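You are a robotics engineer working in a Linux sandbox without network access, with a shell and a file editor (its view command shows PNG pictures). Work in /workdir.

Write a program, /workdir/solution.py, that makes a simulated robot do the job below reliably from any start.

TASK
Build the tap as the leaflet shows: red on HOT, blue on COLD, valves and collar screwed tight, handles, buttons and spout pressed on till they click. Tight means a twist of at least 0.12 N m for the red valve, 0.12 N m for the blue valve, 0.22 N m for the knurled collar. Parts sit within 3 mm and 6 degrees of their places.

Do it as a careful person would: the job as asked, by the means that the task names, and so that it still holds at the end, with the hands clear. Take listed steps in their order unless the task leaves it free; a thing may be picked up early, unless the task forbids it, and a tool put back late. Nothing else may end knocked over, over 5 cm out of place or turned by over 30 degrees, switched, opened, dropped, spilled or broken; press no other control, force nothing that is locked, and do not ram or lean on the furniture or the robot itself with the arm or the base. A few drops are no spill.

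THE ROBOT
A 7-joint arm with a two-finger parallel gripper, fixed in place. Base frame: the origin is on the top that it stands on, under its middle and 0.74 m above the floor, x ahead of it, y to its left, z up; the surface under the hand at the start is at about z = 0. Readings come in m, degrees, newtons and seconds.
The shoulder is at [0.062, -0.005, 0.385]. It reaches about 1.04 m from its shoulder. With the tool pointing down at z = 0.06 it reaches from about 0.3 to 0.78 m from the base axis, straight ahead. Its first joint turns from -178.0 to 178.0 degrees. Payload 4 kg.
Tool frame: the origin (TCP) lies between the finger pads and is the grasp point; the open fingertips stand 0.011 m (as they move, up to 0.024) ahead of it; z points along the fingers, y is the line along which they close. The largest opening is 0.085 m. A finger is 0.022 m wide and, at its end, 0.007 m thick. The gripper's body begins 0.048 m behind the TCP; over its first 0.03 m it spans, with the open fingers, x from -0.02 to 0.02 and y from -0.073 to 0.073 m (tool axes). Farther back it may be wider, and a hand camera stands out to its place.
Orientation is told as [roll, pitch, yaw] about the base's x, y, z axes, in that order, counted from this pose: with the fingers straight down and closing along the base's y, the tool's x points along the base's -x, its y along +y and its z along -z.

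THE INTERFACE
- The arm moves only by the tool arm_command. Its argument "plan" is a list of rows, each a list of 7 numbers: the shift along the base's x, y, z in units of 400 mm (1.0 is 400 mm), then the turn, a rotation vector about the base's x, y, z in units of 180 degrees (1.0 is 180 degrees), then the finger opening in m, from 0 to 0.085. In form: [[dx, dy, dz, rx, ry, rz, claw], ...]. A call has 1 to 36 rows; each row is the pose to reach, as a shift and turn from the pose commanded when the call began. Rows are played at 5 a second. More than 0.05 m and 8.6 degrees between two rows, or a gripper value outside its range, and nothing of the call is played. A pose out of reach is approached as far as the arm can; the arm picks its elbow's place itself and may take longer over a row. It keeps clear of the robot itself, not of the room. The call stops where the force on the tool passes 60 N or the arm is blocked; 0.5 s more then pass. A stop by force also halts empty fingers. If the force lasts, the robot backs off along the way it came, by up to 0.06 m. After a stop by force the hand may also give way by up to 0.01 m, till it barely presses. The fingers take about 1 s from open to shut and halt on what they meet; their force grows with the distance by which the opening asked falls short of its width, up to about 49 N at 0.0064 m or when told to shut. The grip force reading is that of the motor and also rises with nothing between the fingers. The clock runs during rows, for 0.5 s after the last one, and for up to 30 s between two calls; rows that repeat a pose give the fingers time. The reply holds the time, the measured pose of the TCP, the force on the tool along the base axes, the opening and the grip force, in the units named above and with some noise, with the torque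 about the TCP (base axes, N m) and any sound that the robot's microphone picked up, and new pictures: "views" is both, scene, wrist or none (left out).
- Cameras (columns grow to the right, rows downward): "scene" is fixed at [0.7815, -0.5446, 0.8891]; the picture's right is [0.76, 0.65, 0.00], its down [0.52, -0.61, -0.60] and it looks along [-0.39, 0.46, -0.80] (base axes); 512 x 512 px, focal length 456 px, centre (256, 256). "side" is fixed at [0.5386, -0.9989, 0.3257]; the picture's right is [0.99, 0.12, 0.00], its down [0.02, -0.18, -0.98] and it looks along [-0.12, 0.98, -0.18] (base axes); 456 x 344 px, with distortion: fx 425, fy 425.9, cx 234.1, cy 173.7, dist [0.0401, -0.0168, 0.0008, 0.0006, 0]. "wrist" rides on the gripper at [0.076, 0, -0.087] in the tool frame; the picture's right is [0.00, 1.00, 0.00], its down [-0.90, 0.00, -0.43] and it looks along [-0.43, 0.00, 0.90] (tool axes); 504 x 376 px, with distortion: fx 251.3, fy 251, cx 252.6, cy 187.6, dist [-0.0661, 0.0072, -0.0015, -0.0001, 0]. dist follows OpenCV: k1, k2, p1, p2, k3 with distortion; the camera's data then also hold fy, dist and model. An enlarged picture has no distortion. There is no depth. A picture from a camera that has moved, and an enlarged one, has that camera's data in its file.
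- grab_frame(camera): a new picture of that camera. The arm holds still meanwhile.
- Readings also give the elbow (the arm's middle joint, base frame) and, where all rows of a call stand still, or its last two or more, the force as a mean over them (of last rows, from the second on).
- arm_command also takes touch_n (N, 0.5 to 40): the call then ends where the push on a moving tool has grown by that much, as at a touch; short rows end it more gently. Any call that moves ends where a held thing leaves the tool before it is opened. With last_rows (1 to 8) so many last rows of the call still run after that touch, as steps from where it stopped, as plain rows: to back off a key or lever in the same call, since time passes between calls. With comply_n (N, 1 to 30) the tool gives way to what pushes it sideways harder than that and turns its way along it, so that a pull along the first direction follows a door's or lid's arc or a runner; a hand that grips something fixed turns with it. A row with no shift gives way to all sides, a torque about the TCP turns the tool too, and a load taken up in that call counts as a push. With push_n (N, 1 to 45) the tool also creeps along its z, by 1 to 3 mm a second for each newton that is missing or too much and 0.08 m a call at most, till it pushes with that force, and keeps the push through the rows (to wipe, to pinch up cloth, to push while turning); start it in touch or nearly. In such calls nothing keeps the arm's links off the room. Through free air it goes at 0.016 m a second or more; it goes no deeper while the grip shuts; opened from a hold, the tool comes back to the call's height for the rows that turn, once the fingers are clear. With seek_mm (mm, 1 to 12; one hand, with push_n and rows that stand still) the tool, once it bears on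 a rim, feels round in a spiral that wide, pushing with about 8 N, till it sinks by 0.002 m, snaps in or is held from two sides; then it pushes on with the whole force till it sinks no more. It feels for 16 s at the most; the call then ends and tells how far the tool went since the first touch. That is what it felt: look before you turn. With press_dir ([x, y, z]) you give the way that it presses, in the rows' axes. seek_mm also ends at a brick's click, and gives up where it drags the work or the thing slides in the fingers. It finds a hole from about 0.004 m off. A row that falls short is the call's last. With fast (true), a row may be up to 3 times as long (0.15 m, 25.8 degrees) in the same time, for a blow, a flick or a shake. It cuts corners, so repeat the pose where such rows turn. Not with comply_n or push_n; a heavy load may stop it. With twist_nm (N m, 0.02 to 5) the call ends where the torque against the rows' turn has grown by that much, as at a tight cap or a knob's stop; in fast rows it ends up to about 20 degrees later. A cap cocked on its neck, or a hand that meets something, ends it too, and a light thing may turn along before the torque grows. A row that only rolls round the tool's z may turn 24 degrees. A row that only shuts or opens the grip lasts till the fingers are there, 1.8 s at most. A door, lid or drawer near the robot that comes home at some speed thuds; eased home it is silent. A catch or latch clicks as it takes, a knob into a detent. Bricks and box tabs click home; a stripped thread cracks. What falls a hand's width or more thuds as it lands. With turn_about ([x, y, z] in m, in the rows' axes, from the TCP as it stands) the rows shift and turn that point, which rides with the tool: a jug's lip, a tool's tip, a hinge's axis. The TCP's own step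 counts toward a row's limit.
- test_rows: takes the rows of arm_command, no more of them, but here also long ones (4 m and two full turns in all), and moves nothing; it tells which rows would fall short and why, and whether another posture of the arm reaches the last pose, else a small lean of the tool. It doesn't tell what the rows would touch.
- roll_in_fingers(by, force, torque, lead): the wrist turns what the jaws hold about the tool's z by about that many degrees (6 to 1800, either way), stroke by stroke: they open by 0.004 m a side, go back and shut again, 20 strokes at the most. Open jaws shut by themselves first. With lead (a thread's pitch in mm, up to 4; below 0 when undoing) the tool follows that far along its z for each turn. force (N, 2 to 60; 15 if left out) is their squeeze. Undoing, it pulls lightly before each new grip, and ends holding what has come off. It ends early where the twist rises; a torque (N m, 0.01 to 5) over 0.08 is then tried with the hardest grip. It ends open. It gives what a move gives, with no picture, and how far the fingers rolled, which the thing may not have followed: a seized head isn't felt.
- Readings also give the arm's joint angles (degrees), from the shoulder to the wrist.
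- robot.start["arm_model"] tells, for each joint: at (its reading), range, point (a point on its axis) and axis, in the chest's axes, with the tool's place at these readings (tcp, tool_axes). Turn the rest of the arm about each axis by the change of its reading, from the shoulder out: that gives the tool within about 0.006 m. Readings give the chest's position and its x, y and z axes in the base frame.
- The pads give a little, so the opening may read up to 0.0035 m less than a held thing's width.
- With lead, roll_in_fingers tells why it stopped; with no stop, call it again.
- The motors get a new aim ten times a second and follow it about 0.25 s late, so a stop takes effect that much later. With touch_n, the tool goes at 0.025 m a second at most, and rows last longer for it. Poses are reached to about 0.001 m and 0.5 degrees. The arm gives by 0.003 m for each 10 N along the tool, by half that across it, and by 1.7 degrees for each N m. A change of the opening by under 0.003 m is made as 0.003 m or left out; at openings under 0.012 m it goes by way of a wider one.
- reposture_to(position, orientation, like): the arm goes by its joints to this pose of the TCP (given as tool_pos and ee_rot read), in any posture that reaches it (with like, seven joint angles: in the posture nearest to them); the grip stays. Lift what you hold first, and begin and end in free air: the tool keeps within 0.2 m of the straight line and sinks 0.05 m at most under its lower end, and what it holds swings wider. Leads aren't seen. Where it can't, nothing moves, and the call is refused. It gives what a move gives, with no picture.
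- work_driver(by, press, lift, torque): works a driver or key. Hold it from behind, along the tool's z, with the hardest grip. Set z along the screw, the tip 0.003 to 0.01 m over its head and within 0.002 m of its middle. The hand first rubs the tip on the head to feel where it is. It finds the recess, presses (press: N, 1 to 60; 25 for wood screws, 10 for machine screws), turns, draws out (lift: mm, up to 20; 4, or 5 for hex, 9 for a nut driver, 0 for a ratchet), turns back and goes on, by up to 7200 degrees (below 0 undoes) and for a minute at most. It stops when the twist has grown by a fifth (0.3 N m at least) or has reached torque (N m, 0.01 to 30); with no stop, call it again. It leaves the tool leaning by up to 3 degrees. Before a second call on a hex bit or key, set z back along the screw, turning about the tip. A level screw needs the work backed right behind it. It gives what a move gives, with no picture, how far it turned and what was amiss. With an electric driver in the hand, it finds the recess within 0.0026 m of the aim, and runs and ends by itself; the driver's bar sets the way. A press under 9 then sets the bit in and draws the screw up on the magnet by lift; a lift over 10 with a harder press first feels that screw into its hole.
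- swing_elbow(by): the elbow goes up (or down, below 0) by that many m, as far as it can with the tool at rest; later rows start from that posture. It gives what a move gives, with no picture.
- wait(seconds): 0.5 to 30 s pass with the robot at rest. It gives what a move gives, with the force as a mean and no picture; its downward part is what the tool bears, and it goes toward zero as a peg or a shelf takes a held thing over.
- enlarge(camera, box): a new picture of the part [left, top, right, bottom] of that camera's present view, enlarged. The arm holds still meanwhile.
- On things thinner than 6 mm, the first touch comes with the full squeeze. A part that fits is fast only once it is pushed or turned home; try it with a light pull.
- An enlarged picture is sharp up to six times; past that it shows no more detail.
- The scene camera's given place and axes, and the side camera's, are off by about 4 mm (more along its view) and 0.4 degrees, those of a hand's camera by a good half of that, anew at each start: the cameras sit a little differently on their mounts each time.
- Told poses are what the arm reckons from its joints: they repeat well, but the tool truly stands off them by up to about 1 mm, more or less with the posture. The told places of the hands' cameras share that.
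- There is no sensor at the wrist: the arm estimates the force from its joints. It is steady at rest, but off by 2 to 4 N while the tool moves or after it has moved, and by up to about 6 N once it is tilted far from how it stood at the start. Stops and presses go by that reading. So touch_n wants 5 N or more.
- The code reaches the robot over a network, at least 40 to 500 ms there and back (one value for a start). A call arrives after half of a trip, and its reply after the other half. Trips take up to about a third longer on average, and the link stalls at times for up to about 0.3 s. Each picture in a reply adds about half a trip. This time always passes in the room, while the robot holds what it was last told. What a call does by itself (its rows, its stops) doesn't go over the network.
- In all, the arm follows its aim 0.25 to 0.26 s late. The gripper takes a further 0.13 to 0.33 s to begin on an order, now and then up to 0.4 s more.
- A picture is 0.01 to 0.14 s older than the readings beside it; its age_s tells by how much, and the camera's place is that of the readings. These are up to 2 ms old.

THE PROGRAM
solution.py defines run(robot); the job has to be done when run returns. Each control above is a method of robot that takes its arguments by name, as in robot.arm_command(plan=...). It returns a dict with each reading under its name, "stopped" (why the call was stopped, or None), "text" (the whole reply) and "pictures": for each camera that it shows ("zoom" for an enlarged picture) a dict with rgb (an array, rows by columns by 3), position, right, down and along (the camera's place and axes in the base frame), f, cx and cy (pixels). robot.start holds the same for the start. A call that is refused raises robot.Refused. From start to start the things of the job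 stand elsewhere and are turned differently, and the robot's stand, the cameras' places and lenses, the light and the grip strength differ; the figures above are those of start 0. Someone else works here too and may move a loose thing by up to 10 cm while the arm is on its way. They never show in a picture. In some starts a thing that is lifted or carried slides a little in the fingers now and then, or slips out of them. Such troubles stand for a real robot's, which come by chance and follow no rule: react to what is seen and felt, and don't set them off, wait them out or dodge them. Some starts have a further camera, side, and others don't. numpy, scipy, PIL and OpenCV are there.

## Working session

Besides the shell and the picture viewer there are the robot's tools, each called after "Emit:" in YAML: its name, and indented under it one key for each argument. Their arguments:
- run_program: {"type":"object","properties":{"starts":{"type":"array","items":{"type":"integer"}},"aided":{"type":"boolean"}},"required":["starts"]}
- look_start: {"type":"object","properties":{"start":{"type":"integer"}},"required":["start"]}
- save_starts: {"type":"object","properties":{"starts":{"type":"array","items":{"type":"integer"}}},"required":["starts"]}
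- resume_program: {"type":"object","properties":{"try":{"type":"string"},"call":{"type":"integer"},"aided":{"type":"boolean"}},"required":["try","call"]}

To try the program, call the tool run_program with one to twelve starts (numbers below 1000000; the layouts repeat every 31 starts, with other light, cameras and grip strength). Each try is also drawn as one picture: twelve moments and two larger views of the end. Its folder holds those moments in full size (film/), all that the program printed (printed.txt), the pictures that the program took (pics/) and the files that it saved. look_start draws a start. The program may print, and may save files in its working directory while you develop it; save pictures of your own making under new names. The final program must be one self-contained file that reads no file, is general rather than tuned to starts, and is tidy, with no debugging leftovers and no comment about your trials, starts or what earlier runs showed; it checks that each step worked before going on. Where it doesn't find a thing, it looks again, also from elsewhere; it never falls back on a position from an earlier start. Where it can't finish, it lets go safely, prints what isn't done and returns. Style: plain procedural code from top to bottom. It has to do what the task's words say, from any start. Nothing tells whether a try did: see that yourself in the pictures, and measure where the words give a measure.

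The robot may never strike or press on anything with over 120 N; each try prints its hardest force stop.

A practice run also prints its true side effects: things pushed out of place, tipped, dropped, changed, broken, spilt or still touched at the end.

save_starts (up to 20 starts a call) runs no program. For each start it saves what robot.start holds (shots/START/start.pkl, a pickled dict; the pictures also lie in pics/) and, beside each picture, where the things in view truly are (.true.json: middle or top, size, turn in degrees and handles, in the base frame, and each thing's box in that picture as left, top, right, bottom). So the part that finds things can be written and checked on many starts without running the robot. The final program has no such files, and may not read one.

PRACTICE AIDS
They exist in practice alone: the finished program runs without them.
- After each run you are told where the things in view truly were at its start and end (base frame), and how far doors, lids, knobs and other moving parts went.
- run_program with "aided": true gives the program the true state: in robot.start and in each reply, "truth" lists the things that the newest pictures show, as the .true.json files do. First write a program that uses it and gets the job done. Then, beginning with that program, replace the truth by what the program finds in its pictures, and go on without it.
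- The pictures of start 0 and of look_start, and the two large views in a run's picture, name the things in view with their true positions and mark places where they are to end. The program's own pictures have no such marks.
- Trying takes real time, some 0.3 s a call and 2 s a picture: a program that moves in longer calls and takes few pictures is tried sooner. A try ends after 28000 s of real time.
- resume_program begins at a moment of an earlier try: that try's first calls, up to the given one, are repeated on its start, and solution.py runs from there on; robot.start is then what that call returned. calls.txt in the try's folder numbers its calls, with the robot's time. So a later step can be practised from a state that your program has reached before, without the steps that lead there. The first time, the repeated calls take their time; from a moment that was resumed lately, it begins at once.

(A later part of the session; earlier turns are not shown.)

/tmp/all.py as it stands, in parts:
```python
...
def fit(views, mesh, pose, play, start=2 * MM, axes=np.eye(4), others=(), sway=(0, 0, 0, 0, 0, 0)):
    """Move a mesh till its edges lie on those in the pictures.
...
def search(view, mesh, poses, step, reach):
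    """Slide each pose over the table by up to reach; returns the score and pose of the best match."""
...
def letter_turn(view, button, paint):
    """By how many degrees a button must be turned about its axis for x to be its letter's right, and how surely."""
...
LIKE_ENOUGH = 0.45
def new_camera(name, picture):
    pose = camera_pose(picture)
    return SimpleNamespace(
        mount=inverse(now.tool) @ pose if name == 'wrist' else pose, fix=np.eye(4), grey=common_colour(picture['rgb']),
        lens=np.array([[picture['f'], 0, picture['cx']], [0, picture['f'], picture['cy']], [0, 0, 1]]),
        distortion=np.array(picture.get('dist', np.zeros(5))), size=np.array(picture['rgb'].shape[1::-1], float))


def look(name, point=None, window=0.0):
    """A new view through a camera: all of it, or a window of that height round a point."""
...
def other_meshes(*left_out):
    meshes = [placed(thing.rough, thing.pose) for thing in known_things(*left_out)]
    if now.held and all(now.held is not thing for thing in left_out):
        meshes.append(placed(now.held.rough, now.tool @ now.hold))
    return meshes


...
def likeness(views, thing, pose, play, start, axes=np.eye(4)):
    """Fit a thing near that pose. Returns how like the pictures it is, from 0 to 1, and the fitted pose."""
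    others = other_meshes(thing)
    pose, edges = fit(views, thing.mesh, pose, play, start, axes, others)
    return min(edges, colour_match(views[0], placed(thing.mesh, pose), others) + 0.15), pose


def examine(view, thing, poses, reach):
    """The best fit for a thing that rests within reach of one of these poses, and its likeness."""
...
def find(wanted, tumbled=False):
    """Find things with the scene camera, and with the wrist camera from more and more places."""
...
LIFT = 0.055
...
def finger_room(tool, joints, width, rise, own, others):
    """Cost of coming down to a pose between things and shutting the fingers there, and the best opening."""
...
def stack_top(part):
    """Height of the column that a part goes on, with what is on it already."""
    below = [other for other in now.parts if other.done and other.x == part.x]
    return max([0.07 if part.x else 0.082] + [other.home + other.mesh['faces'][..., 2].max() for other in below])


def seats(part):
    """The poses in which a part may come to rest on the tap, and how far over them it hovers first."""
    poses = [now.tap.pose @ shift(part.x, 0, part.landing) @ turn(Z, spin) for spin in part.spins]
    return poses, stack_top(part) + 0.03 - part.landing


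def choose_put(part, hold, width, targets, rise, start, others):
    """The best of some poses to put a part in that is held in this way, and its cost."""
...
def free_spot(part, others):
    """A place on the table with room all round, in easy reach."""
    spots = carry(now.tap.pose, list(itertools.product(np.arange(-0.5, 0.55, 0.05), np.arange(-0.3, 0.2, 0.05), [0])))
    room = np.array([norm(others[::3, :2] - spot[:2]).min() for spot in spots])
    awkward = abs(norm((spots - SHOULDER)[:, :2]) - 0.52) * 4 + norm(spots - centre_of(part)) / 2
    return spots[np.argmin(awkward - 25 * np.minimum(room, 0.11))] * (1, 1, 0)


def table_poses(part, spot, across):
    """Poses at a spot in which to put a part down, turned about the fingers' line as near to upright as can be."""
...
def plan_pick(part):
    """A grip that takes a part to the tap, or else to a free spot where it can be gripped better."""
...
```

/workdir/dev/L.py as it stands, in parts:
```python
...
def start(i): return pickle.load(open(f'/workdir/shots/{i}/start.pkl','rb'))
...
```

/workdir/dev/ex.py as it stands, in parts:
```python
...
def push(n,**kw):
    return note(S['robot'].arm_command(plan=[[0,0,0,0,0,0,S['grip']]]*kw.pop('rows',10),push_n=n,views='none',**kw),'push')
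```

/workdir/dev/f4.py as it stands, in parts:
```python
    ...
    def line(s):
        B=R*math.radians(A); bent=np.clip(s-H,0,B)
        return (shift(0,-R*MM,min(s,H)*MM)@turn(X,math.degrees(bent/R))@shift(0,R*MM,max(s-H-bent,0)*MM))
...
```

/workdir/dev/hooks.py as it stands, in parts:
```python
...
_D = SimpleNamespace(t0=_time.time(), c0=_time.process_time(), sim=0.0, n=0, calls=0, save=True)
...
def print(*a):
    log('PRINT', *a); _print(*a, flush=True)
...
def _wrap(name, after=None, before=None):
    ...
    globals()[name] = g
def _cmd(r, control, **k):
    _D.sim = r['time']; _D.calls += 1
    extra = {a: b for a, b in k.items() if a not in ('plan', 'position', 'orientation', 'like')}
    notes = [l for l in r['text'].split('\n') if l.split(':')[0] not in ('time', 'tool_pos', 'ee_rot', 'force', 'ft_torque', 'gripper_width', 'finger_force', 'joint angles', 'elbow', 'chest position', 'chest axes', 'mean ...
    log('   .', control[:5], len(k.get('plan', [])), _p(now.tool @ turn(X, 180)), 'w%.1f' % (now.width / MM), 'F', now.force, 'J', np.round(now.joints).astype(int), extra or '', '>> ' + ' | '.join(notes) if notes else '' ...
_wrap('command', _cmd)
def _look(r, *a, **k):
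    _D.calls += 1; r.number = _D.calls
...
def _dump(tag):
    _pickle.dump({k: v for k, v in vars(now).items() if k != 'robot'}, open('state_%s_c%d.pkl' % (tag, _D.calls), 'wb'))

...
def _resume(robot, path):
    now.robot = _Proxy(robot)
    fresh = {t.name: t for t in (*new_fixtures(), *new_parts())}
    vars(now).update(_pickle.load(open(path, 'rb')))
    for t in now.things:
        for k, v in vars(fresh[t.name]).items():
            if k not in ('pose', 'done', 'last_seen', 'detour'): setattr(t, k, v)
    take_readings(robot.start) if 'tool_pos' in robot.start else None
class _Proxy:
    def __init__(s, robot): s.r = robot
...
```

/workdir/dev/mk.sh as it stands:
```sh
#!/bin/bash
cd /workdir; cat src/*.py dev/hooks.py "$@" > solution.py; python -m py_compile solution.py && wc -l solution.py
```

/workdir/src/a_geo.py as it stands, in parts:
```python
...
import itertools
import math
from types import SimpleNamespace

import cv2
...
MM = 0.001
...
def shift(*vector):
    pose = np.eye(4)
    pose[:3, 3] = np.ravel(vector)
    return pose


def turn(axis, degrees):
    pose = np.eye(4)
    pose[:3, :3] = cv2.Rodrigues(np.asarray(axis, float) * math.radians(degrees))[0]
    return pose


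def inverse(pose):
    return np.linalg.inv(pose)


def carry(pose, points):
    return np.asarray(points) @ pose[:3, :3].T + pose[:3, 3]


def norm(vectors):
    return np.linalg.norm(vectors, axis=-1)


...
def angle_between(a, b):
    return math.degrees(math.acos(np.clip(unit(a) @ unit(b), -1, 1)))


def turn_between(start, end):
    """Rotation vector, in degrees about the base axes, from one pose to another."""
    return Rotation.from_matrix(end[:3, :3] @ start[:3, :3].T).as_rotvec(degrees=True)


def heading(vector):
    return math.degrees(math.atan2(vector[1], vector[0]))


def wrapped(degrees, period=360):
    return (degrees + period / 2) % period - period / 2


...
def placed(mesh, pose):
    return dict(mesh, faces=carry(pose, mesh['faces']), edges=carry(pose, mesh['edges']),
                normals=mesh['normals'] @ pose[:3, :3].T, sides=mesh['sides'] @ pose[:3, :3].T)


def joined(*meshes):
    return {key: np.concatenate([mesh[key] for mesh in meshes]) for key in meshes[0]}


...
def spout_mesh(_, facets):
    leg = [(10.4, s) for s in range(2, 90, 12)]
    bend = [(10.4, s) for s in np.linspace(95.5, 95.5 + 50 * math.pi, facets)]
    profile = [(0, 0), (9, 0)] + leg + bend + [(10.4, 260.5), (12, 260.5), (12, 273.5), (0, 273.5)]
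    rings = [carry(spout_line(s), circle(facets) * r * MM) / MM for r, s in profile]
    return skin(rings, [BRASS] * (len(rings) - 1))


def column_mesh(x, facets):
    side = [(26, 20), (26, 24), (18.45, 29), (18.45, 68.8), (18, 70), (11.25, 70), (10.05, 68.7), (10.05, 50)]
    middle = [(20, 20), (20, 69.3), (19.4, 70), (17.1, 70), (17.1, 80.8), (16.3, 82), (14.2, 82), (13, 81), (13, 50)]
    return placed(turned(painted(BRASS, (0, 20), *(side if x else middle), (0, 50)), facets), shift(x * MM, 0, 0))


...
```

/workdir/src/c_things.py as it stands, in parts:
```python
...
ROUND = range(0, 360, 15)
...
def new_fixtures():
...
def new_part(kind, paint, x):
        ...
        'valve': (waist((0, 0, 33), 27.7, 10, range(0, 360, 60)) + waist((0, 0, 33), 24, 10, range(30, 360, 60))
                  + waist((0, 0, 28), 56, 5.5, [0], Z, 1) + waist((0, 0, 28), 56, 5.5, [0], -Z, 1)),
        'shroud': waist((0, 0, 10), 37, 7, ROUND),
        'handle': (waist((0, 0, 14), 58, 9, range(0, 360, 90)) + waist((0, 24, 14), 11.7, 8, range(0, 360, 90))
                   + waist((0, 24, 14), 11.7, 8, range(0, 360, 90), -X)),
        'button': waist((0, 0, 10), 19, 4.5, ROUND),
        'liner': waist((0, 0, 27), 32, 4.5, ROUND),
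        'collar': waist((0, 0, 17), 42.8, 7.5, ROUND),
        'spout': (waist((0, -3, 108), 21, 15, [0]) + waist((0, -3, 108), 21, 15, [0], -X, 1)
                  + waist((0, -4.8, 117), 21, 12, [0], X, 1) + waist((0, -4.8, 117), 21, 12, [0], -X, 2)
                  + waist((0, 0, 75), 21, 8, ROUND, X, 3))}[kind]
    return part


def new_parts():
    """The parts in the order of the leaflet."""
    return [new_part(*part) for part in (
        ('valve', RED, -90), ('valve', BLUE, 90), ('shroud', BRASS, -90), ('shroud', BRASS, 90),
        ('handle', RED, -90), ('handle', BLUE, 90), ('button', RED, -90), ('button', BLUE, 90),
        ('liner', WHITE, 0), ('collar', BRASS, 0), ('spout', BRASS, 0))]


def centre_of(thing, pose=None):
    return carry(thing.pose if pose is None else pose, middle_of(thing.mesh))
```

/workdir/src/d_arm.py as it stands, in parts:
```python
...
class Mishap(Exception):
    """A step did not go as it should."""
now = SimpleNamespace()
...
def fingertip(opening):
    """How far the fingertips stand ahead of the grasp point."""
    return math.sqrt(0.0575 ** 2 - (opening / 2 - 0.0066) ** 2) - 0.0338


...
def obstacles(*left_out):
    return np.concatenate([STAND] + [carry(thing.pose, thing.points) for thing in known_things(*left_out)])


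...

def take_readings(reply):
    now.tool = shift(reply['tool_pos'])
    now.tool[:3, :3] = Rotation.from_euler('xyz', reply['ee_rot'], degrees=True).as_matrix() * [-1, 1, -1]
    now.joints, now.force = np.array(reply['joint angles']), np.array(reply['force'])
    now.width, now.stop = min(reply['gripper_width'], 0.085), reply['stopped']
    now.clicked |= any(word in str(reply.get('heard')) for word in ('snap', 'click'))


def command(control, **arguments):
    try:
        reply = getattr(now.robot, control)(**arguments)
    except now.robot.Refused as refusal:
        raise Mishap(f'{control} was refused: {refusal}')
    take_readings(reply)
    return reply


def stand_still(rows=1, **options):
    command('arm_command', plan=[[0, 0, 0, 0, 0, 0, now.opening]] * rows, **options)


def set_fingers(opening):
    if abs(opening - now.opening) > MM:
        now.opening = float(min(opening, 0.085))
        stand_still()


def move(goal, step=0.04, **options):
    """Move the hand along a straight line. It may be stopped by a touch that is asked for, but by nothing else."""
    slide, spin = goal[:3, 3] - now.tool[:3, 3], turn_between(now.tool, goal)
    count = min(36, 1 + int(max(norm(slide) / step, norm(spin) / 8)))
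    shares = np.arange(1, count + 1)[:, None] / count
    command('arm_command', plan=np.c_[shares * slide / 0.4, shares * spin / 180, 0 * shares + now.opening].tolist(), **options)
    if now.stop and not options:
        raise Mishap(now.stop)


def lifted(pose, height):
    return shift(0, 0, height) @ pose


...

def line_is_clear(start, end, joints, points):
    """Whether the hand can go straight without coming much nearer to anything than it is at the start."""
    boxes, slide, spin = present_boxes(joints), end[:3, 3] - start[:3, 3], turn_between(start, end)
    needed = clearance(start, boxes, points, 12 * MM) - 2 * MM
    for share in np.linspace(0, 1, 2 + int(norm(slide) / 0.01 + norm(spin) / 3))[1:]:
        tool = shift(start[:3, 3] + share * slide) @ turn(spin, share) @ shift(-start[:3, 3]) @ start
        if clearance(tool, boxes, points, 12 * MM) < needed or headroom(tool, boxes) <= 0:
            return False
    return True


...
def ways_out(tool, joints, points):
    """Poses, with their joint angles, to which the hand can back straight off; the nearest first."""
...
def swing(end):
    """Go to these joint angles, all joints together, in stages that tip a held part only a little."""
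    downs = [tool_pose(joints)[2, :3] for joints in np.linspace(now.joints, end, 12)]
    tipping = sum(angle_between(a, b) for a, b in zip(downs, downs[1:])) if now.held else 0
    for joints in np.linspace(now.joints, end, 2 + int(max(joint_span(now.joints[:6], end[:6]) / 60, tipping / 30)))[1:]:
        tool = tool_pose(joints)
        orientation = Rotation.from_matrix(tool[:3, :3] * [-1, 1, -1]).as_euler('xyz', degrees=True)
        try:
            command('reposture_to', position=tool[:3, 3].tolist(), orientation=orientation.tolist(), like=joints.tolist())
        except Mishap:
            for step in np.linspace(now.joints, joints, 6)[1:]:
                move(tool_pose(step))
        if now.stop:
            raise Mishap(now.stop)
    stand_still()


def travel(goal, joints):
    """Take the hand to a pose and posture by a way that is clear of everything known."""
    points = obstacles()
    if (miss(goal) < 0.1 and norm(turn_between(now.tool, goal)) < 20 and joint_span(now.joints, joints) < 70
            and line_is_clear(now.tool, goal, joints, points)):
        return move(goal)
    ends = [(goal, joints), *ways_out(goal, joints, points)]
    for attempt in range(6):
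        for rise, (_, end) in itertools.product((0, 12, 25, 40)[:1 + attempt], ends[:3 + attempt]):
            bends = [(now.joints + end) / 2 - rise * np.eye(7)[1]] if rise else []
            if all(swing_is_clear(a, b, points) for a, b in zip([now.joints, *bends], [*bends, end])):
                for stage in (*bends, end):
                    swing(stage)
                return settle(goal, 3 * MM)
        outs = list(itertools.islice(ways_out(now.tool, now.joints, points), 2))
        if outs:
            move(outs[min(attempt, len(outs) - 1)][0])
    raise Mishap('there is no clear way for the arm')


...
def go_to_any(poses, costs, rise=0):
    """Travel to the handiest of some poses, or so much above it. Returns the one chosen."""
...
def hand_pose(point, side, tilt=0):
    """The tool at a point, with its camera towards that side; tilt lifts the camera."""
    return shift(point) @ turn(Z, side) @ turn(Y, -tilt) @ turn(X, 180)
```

```bash
cd /workdir && python - <<'EOF'
s=open('src/a_geo.py').read()
s=s.replace("95.5","92.5").replace("(10.4, 260.5), (12, 260.5), (12, 273.5), (0, 273.5)","(10.4, 257.5), (12, 257.5), (12, 270.5), (0, 270.5)")
open('src/a_geo.py','w').write(s)
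s=open('src/c_things.py').read()
s=s.replace("(0, -3, 108)","(0, -3, 105)").replace("(0, -4.8, 117)","(0, -4.8, 114)")
open('src/c_things.py','w').write(s)

s=open('src/d_arm.py').read()
a=s.index('def take_readings'); b=s.index('def line_is_clear')
s=s[:a]+'''def take_readings(reply):
    now.tool = shift(reply['tool_pos'])
    now.tool[:3, :3] = Rotation.from_euler('xyz', reply['ee_rot'], degrees=True).as_matrix() * [-1, 1, -1]
    now.joints, now.force = np.array(reply['joint angles']), np.array(reply['force'])
    now.width, now.stop = min(reply['gripper_width'], 0.085), reply['stopped']
    for sound in re.findall('snap|click|pop', str(reply.get('heard'))):
        now.clicked = sound != 'pop'


def miss(goal):
    """How far the fingers are from where they would be in that pose."""
    return norm(goal[:3, 3] - now.tool[:3, 3]) + 0.03 * math.radians(norm(turn_between(now.tool, goal)))


def command(control, aim=None, **arguments):
    """Call a control. Rows count from the pose last commanded, so that is kept track of as now.aim."""
    try:
        take_readings(getattr(now.robot, control)(**arguments))
    except now.robot.Refused as refusal:
        raise Mishap(f'{control} was refused: {refusal}')
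    if aim is None or now.stop or miss(aim) > 3 * MM:
        now.aim, now.aim_weight = now.tool, 0
    else:
        now.aim_weight = 8 if control == 'reposture_to' else now.aim_weight + 1
        now.aim = shift((now.tool[:3, 3] - aim[:3, 3]) / now.aim_weight) @ aim


def stand_still():
    command('arm_command', now.aim, plan=[[0, 0, 0, 0, 0, 0, now.opening]])


def push_down(force, **options):
    command('arm_command', plan=[[0, 0, 0, 0, 0, 0, now.opening]] * 12, push_n=force, press_dir=[0, 0, -1], **options)


def set_fingers(opening):
    if abs(opening - now.opening) > MM:
        now.opening = float(min(opening, 0.085))
        stand_still()


def move(goal, step=0.04, **options):
    """Move the hand along a straight line. It may be stopped by a touch that is asked for, but by nothing else."""
    slide, spin = goal[:3, 3] - now.aim[:3, 3], turn_between(now.aim, goal)
    count = min(36, 1 + int(max(norm(slide) / step, norm(spin) / 8)))
    shares = np.arange(1, count + 1)[:, None] / count
    plan = np.c_[shares * slide / 0.4, shares * spin / 180, 0 * shares + now.opening]
    command('arm_command', goal, plan=plan.tolist(), **options)
    if now.stop and not options:
        raise Mishap(now.stop)


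def lifted(pose, height):
    return shift(0, 0, height) @ pose


def settle(goal):
    for _ in range(3):
        move(goal)
        if miss(goal) < MM:
            return
    if miss(goal) > 3 * MM:
        raise Mishap('the hand does not get to its place')


def ease_off():
    """Raise the hand till it hardly presses."""
    for _ in range(3):
        if now.force[2] > 6:
            move(lifted(now.aim, (now.force[2] - 3) * 0.3 * MM))


'''+s[b:]
s=s.replace("command('reposture_to', position=tool[:3, 3].tolist(), orientation=orientation.tolist(), like=joints.tolist())","command('reposture_to', tool, position=tool[:3, 3].tolist(), orientation=orientation.tolist(),\n                    like=joints.tolist())")
s=s.replace("""            raise Mishap(now.stop)
    stand_still()
""","""            raise Mishap(now.stop)
""")
s=s.replace("return settle(goal, 3 * MM)","return move(goal)")
open('src/d_arm.py','w').write(s)
s=open('src/a_geo.py').read()
s=s.replace("import math\n","import math\nimport re\n")
open('src/a_geo.py','w').write(s)
EOF
cat > src/g_job.py <<'EOF'


# ---------------------------------------------------------------- handling a part

def with_letter(view, part, pose):
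    """A button's pose with x along its letter's right; other parts keep theirs."""
    if part.kind != 'button':
        return pose
    degrees, sureness = letter_turn(view, pose, part.paint)
    return pose @ turn(Z, wrapped(degrees, 360 / len(part.spins))) if sureness > 0.5 else pose


def lose(part, reason):
    part.last_seen, part.pose = now.tool[:3, 3] if now.held else centre_of(part), None
    now.held = None
    raise Mishap(reason)


def look_again(part):
    """Measure a loose part from close by."""
    view = look('wrist', centre_of(part), part.size + 0.04)
    score, pose = examine(view, part, [part.pose], 0.012)
    if score < LIKE_ENOUGH:
        lose(part, 'it is not where it was')
    part.pose = with_letter(view, part, pose)


def reach_down(tool):
    move(tool, step=0.005, touch_n=12)
    if miss(tool) > 3 * MM:
        move(lifted(tool, LIFT))
        raise Mishap('the fingers met something on the way down')


def pick_up(part):
    for _ in range(4):
        grip, planned = plan_pick(part), part.pose
        set_fingers(grip.opening)
        travel(lifted(part.pose @ inverse(grip.hold), LIFT), grip.joints)
        look_again(part)
        if part.kind == 'button':
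            grip.hold = grip.hold @ turn(Z, heading((inverse(planned) @ part.pose)[:, 0]))
        tool, others = part.pose @ inverse(grip.hold), obstacles(part)
        targets = (part.detour, LIFT) if part.detour else seats(part)
        opening = finger_room(tool, now.joints, grip.width, LIFT, carry(part.pose, part.points), others)[1]
        if (opening and miss(lifted(tool, LIFT)) < 0.012
                and choose_put(part, grip.hold, grip.width, *targets, now.joints, others)[1]):
            break
    else:
        raise Mishap('no grip suits it')
    set_fingers(opening)
    settle(lifted(tool, 0.03))
    reach_down(tool)
    set_fingers(0)
    if not -5 * MM < now.width - grip.width < 2.5 * MM:
        set_fingers(opening)
        move(lifted(tool, LIFT))
        raise Mishap('the fingers did not close on it')
    now.held, now.hold, now.held_width, now.tries = part, inverse(now.tool) @ part.pose, now.width, 0
    now.hold[1, 3] = grip.hold[1, 3]
    move(lifted(tool, LIFT), step=0.02)


def check_hold(part):
    if now.width < now.held_width - 5 * MM:
        lose(part, 'it slipped out of the fingers')


def measure_hold(part, more_views=()):
    """See how the part truly sits between the fingers. Returns whether it could be made out."""
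    check_hold(part)
    expected = now.tool @ now.hold
    views = [look('wrist', centre_of(part, expected), part.size + 0.02), *more_views]
    best = likeness(views, part, expected, [2 * MM, 0.3 * MM, MM, 1, 2, 1], 2 * MM, now.tool)
    if best[0] < 0.6:
        pads = now.tool @ shift(0, 0, fingertip(now.width) - 8 * MM)
        slid = [pads @ shift(x * MM, 0, z * MM) @ turn(Y, degrees) @ inverse(pads) @ expected
                for x in range(-9, 10, 3) for z in range(-3, 13, 3) for degrees in range(-30, 31, 10)]
        pose = search(views[0], part.rough, slid, part.step / 2, 0)[1]
        best = max(best, likeness(views, part, pose, [3 * MM, 0.3 * MM, 3 * MM, 1, 6, 2], 2 * MM, now.tool),
                   key=lambda match: match[0])
    if best[0] > 0.3:
        now.hold = inverse(now.tool) @ with_letter(views[0], part, best[1])
    return best[0] > 0.3


def column_in(view, part):
    """The tap's pose, corrected by where this view shows the column that a part goes on."""
    below = [other for other in now.parts if other.done and other.x == part.x]
    stack = joined(column_mesh(part.x / MM, 32), *[placed(other.mesh, inverse(now.tap.pose) @ other.pose) for other in below])
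    pose, edges = fit([view], stack, now.tap.pose, [MM, MM, 0.1 * MM, 0, 0, 0], 1.5 * MM, others=other_meshes(now.tap, *below))
    return pose if edges > 0.3 else now.tap.pose


def let_go(part, opening, rise):
    """Ease off, open the fingers and lift the hand."""
    ease_off()
    part.pose, now.held = now.tool @ now.hold, None
    set_fingers(opening)
    move(lifted(now.aim, rise), step=0.02)


def put_on_table(part):
    """Put the held part down on a free spot, where it will have to be found anew."""
    check_hold(part)
    part.pose, others = now.tool @ now.hold, obstacles()
    put = (choose_put(part, now.hold, now.width, part.detour, LIFT, now.joints, others)[1]
           or choose_put(part, now.hold, now.width, table_poses(part, free_spot(part, others), now.tool[:3, 1]),
                         LIFT, now.joints, others)[1])
    if not put:
        raise Mishap('there is no room to put it down')
    travel(lifted(put.target, LIFT) @ inverse(now.hold), put.joints)
    measure_hold(part)
    tool = put.target @ inverse(now.hold)
    move(lifted(tool, 0.015))
    move(lifted(tool, -4 * MM), step=2 * MM, touch_n=6)
    let_go(part, put.opening, LIFT)
    part.last_seen, part.pose = centre_of(part), None


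def press_home(deep_enough=-math.inf):
    """Push harder and harder on what the hand bears on, till it clicks or the hand is that low."""
    for force in (15, 25, 35, 45, None):
        if force:
            push_down(force)
        else:
            move(lifted(now.aim, -3 * MM), step=MM, touch_n=12)
        if now.clicked or now.tool[2, 3] < deep_enough:
            return True
    return False


def line_up(part, put):
    """Hover over the column till the wrist camera shows the part right above it. Returns the tool's pose to go to."""
    travel(lifted(put.target, put.rise) @ inverse(now.hold), put.joints)
    for _ in range(3):
        view = look('wrist', carry(now.tap.pose, (part.x, 0, stack_top(part) - 0.005)), 0.085)
        if not measure_hold(part, [view]):
            raise Mishap('it cannot be made out between the fingers')
        target = column_in(view, part) @ inverse(now.tap.pose) @ put.target
        tool = target @ inverse(now.hold)
        put.opening = finger_room(tool, now.joints, now.width, put.rise, carry(target, part.points), obstacles())[1]
        if miss(lifted(tool, put.rise)) > 0.02 or not put.opening:
            break
        if miss(lifted(tool, put.rise)) < 4 * MM:
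            return tool
        move(lifted(tool, put.rise))
    raise Mishap('it sits differently in the fingers')


def put_on_tap(part, put):
    """Lower the held part on to its column. A button is only set down, for it must click with one even push."""
    tool = line_up(part, put)
    now.clicked = False
    settle(lifted(tool, put.rise - 0.026))
    move(lifted(tool, 0.5 * MM if part.kind == 'button' else -3 * MM), step=2 * MM, touch_n=10)
    check_hold(part)
    if now.tool[2, 3] - tool[2, 3] > 2.5 * MM:
        push_down(12, seek_mm=4)
    if now.tool[2, 3] - tool[2, 3] > 2.5 * MM:
        move(lifted(tool, put.rise), step=0.02)
        raise Mishap('it does not go on')
    if part.kind == 'spout':
        press_home()
    let_go(part, put.opening, max(put.rise, 0.045))


def deliver(part):
    """Take the held part to the tap or, where this grip will not do, to the table."""
    check_hold(part)
    now.tries += 1
    put = choose_put(part, now.hold, now.width, *seats(part), now.joints, obstacles())[1]
    if put and now.tries <= 3 and not part.detour:
        put_on_tap(part, put)
    else:
        put_on_table(part)


def stand_over(part, turned_by=0):
    """Bring the open hand upright over a part on the tap."""
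    set_fingers(max(now.opening, 0.05))
    above = carry(now.tap.pose, (part.x, 0, carry(part.pose, part.points)[:, 2].max() + 0.05))
    turns = np.arange(-180, 180, 15)
    go_to_any([hand_pose(above, heading(now.tool[:, 0]) + turned_by + more) for more in turns], abs(turns) / 100)


def inspect(part):
    """Measure how a part sits on its column."""
    view = look('wrist', centre_of(part) - 0.01 * Z, part.size + 0.05)
    tap = column_in(view, part)
    score, pose = max((likeness([view], part, lifted(part.pose, rise), [MM, MM, 2 * MM, 2, 2, 5], 2 * MM)
                       for rise in (0, 3 * MM, -3 * MM)), key=lambda match: match[0])
    if score > 0.35:
        part.pose = now.tap.pose @ inverse(tap) @ with_letter(view, part, pose)
    return score > 0.35


def sits(part, height):
    """Whether a part stands on its column, rightly turned and no higher than that."""
    if part.pose is None or now.held:
        return False
    pose = inverse(now.tap.pose @ shift(part.x, 0, 0)) @ part.pose
    twist = abs(wrapped(heading(pose[:, 0]), 360 / len(part.spins))) if part.spins is not ROUND else 0
    return (norm(pose[:2, 3]) < 2.5 * MM and part.home - 6 * MM < pose[2, 3] < height
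            and angle_between(pose[:3, 2], Z) < 6 and twist < 4)


def seen_to_sit(part, height):
    """Look at a part on the tap, and in doubt from other sides too."""
    seen = False
    for turned_by in (0, 60, 60):
        stand_over(part, turned_by)
        if inspect(part):
            seen = True
            if sits(part, height):
                return True
    if not seen:
        lose(part, 'it is not on its column')
    return False


def screw_tight(part):
    width, tips, torque = (0.0277, 23 * MM, 0.35) if part.kind == 'valve' else (0.043, 10 * MM, 0.45)
    set_fingers(width + 0.016)
    tool = hand_pose(carry(now.tap.pose, (part.x, 0, 0)), heading(now.aim[:, 0]))
    tool[2, 3] = part.pose[2, 3] + tips + fingertip(width)
    settle(lifted(tool, 0.025))
    reach_down(tool)
    stops = 0
    for _ in range(8):
        command('roll_in_fingers', by=90 if stops else 720, force=30, torque=torque, lead=1.5)
        now.opening = now.width
        stops = stops + 1 if 'twist' in (now.stop or '') else 0
        if stops == 2:
            break
    part.pose = lifted(part.pose, now.tool[2, 3] - tool[2, 3])
    move(lifted(now.aim, 0.06))
    return stops == 2


def press_on(part):
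    """Press on a part with the fingertips. The liner is home without a click."""
    opening = 0.021 if part.kind == 'liner' else 0
    set_fingers(opening)
    top = part.home + part.mesh['faces'][..., 2].max()
    tool = hand_pose(carry(now.tap.pose, (part.x, 0, top + fingertip(opening))), heading(now.aim[:, 0]))
    settle(lifted(tool, part.landing - part.home + 0.005))
    home = press_home(tool[2, 3] + 1.5 * MM if part.kind == 'liner' else -math.inf)
    part.pose = lifted(part.pose, now.tap.pose[2, 3] + part.home + now.tool[2, 3] - tool[2, 3] - part.pose[2, 3])
    move(lifted(now.aim, 0.06))
    return home


def fasten(part):
    """Returns whether the part was felt or heard to be fast."""
    if part.kind in ('valve', 'collar'):
        return screw_tight(part)
    if part.kind in ('handle', 'button', 'liner'):
        return press_on(part)
    return part.kind == 'shroud' or now.clicked


def fetch(part):
    """Find a part, pick it up and put it on the tap, or first on a better spot."""
    if part.pose is None:
        set_fingers(0.085)
        find([part], tumbled=part.last_seen is not None)
        if part.pose is None:
            raise Mishap('it was not found')
    if not now.held:
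        pick_up(part)
    deliver(part)


def install(part):
    """Do one step of the leaflet, trying again after each mishap."""
    for _ in range(14):
        try:
            if not sits(part, part.landing + 3 * MM) or part.kind == 'spout' and not now.clicked:
                fetch(part)
            if part.pose is None:
                continue
            if not seen_to_sit(part, part.landing + 3 * MM):
                raise Mishap('it does not sit right')
            if not fasten(part) or not seen_to_sit(part, part.home + 2.8 * MM):
                raise Mishap('it is not home')
            spin = heading((inverse(now.tap.pose) @ part.pose)[:, 0])
            part.pose, part.done = now.tap.pose @ shift(part.x, 0, part.home) @ turn(Z, spin), True
            return
        except Mishap as mishap:
            print(f'{part.name}: {mishap}')
EOF
cat > src/h_run.py <<'EOF'


# ---------------------------------------------------------------- the job

def begin(robot):
    now.robot, now.clicked, now.held, now.hold, now.opening = robot, False, None, None, 0.085
    take_readings(robot.start)
    now.aim, now.aim_weight = now.tool, 2
    now.cameras = {name: new_camera(name, robot.start['pictures'][name]) for name in ('scene', 'wrist')}
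    now.tap, now.leaflet, now.rack, now.holder = new_fixtures()
    now.parts = new_parts()
    now.things = [now.tap, now.leaflet, now.rack, now.holder, *now.parts]


def build():
    """Go through the leaflet, then look once more at what is on top of each column."""
    for part in now.parts:
        install(part)
        if not part.done:
            return
    for part in now.parts:
        if part.kind == 'button':
            part.done = False
            install(part)


def withdraw():
    """Set down what is still held and take the hand up and away."""
    if now.held:
        try:
            put_on_table(now.held)
        except Mishap:
            if now.held:
                move(lifted(now.aim, -now.tool[2, 3]), step=0.01, touch_n=6)
                let_go(now.held, now.width + 0.016, LIFT)
    outs = list(ways_out(now.tool, now.joints, obstacles()))
    if outs:
        move(outs[:2][-1][0])


def run(robot):
    begin(robot)
    for stage in (get_to_know_the_table, build, withdraw):
        try:
            if stage is not build or now.tap.pose is not None:
                stage()
        except Mishap as mishap:
            print(mishap)
    missing = [part.name for part in now.parts if not part.done]
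    print('Not done: ' + ', '.join(missing) if missing else 'The tap is built.')
EOF
python - <<'EOF'
s=open('/workdir/dev/hooks.py').read()
s=s.replace("def _cmd(r, control, **k):\n    _D.sim = r['time']; _D.calls += 1","def _cmd(_, control, aim=None, **k):\n    r = _D.reply; _D.sim = r['time']; _D.calls += 1")
s=s.replace("_wrap('command', _cmd)","_wrap('command', _cmd)\n_wrap('take_readings', None, lambda r: setattr(_D, 'reply', r))")
s=s.replace("    take_readings(robot.start) if 'tool_pos' in robot.start else None","    take_readings(robot.start) if 'tool_pos' in robot.start else None\n    now.aim, now.aim_weight = now.tool, 0")
s+="""_wrap('run', lambda r, robot: (_dump('end'), print('real', int(_time.time() - _D.t0))))
"""
open('/workdir/dev/hooks.py','w').write(s)
EOF
dev/mk.sh
```

```text
1611 solution.py
```

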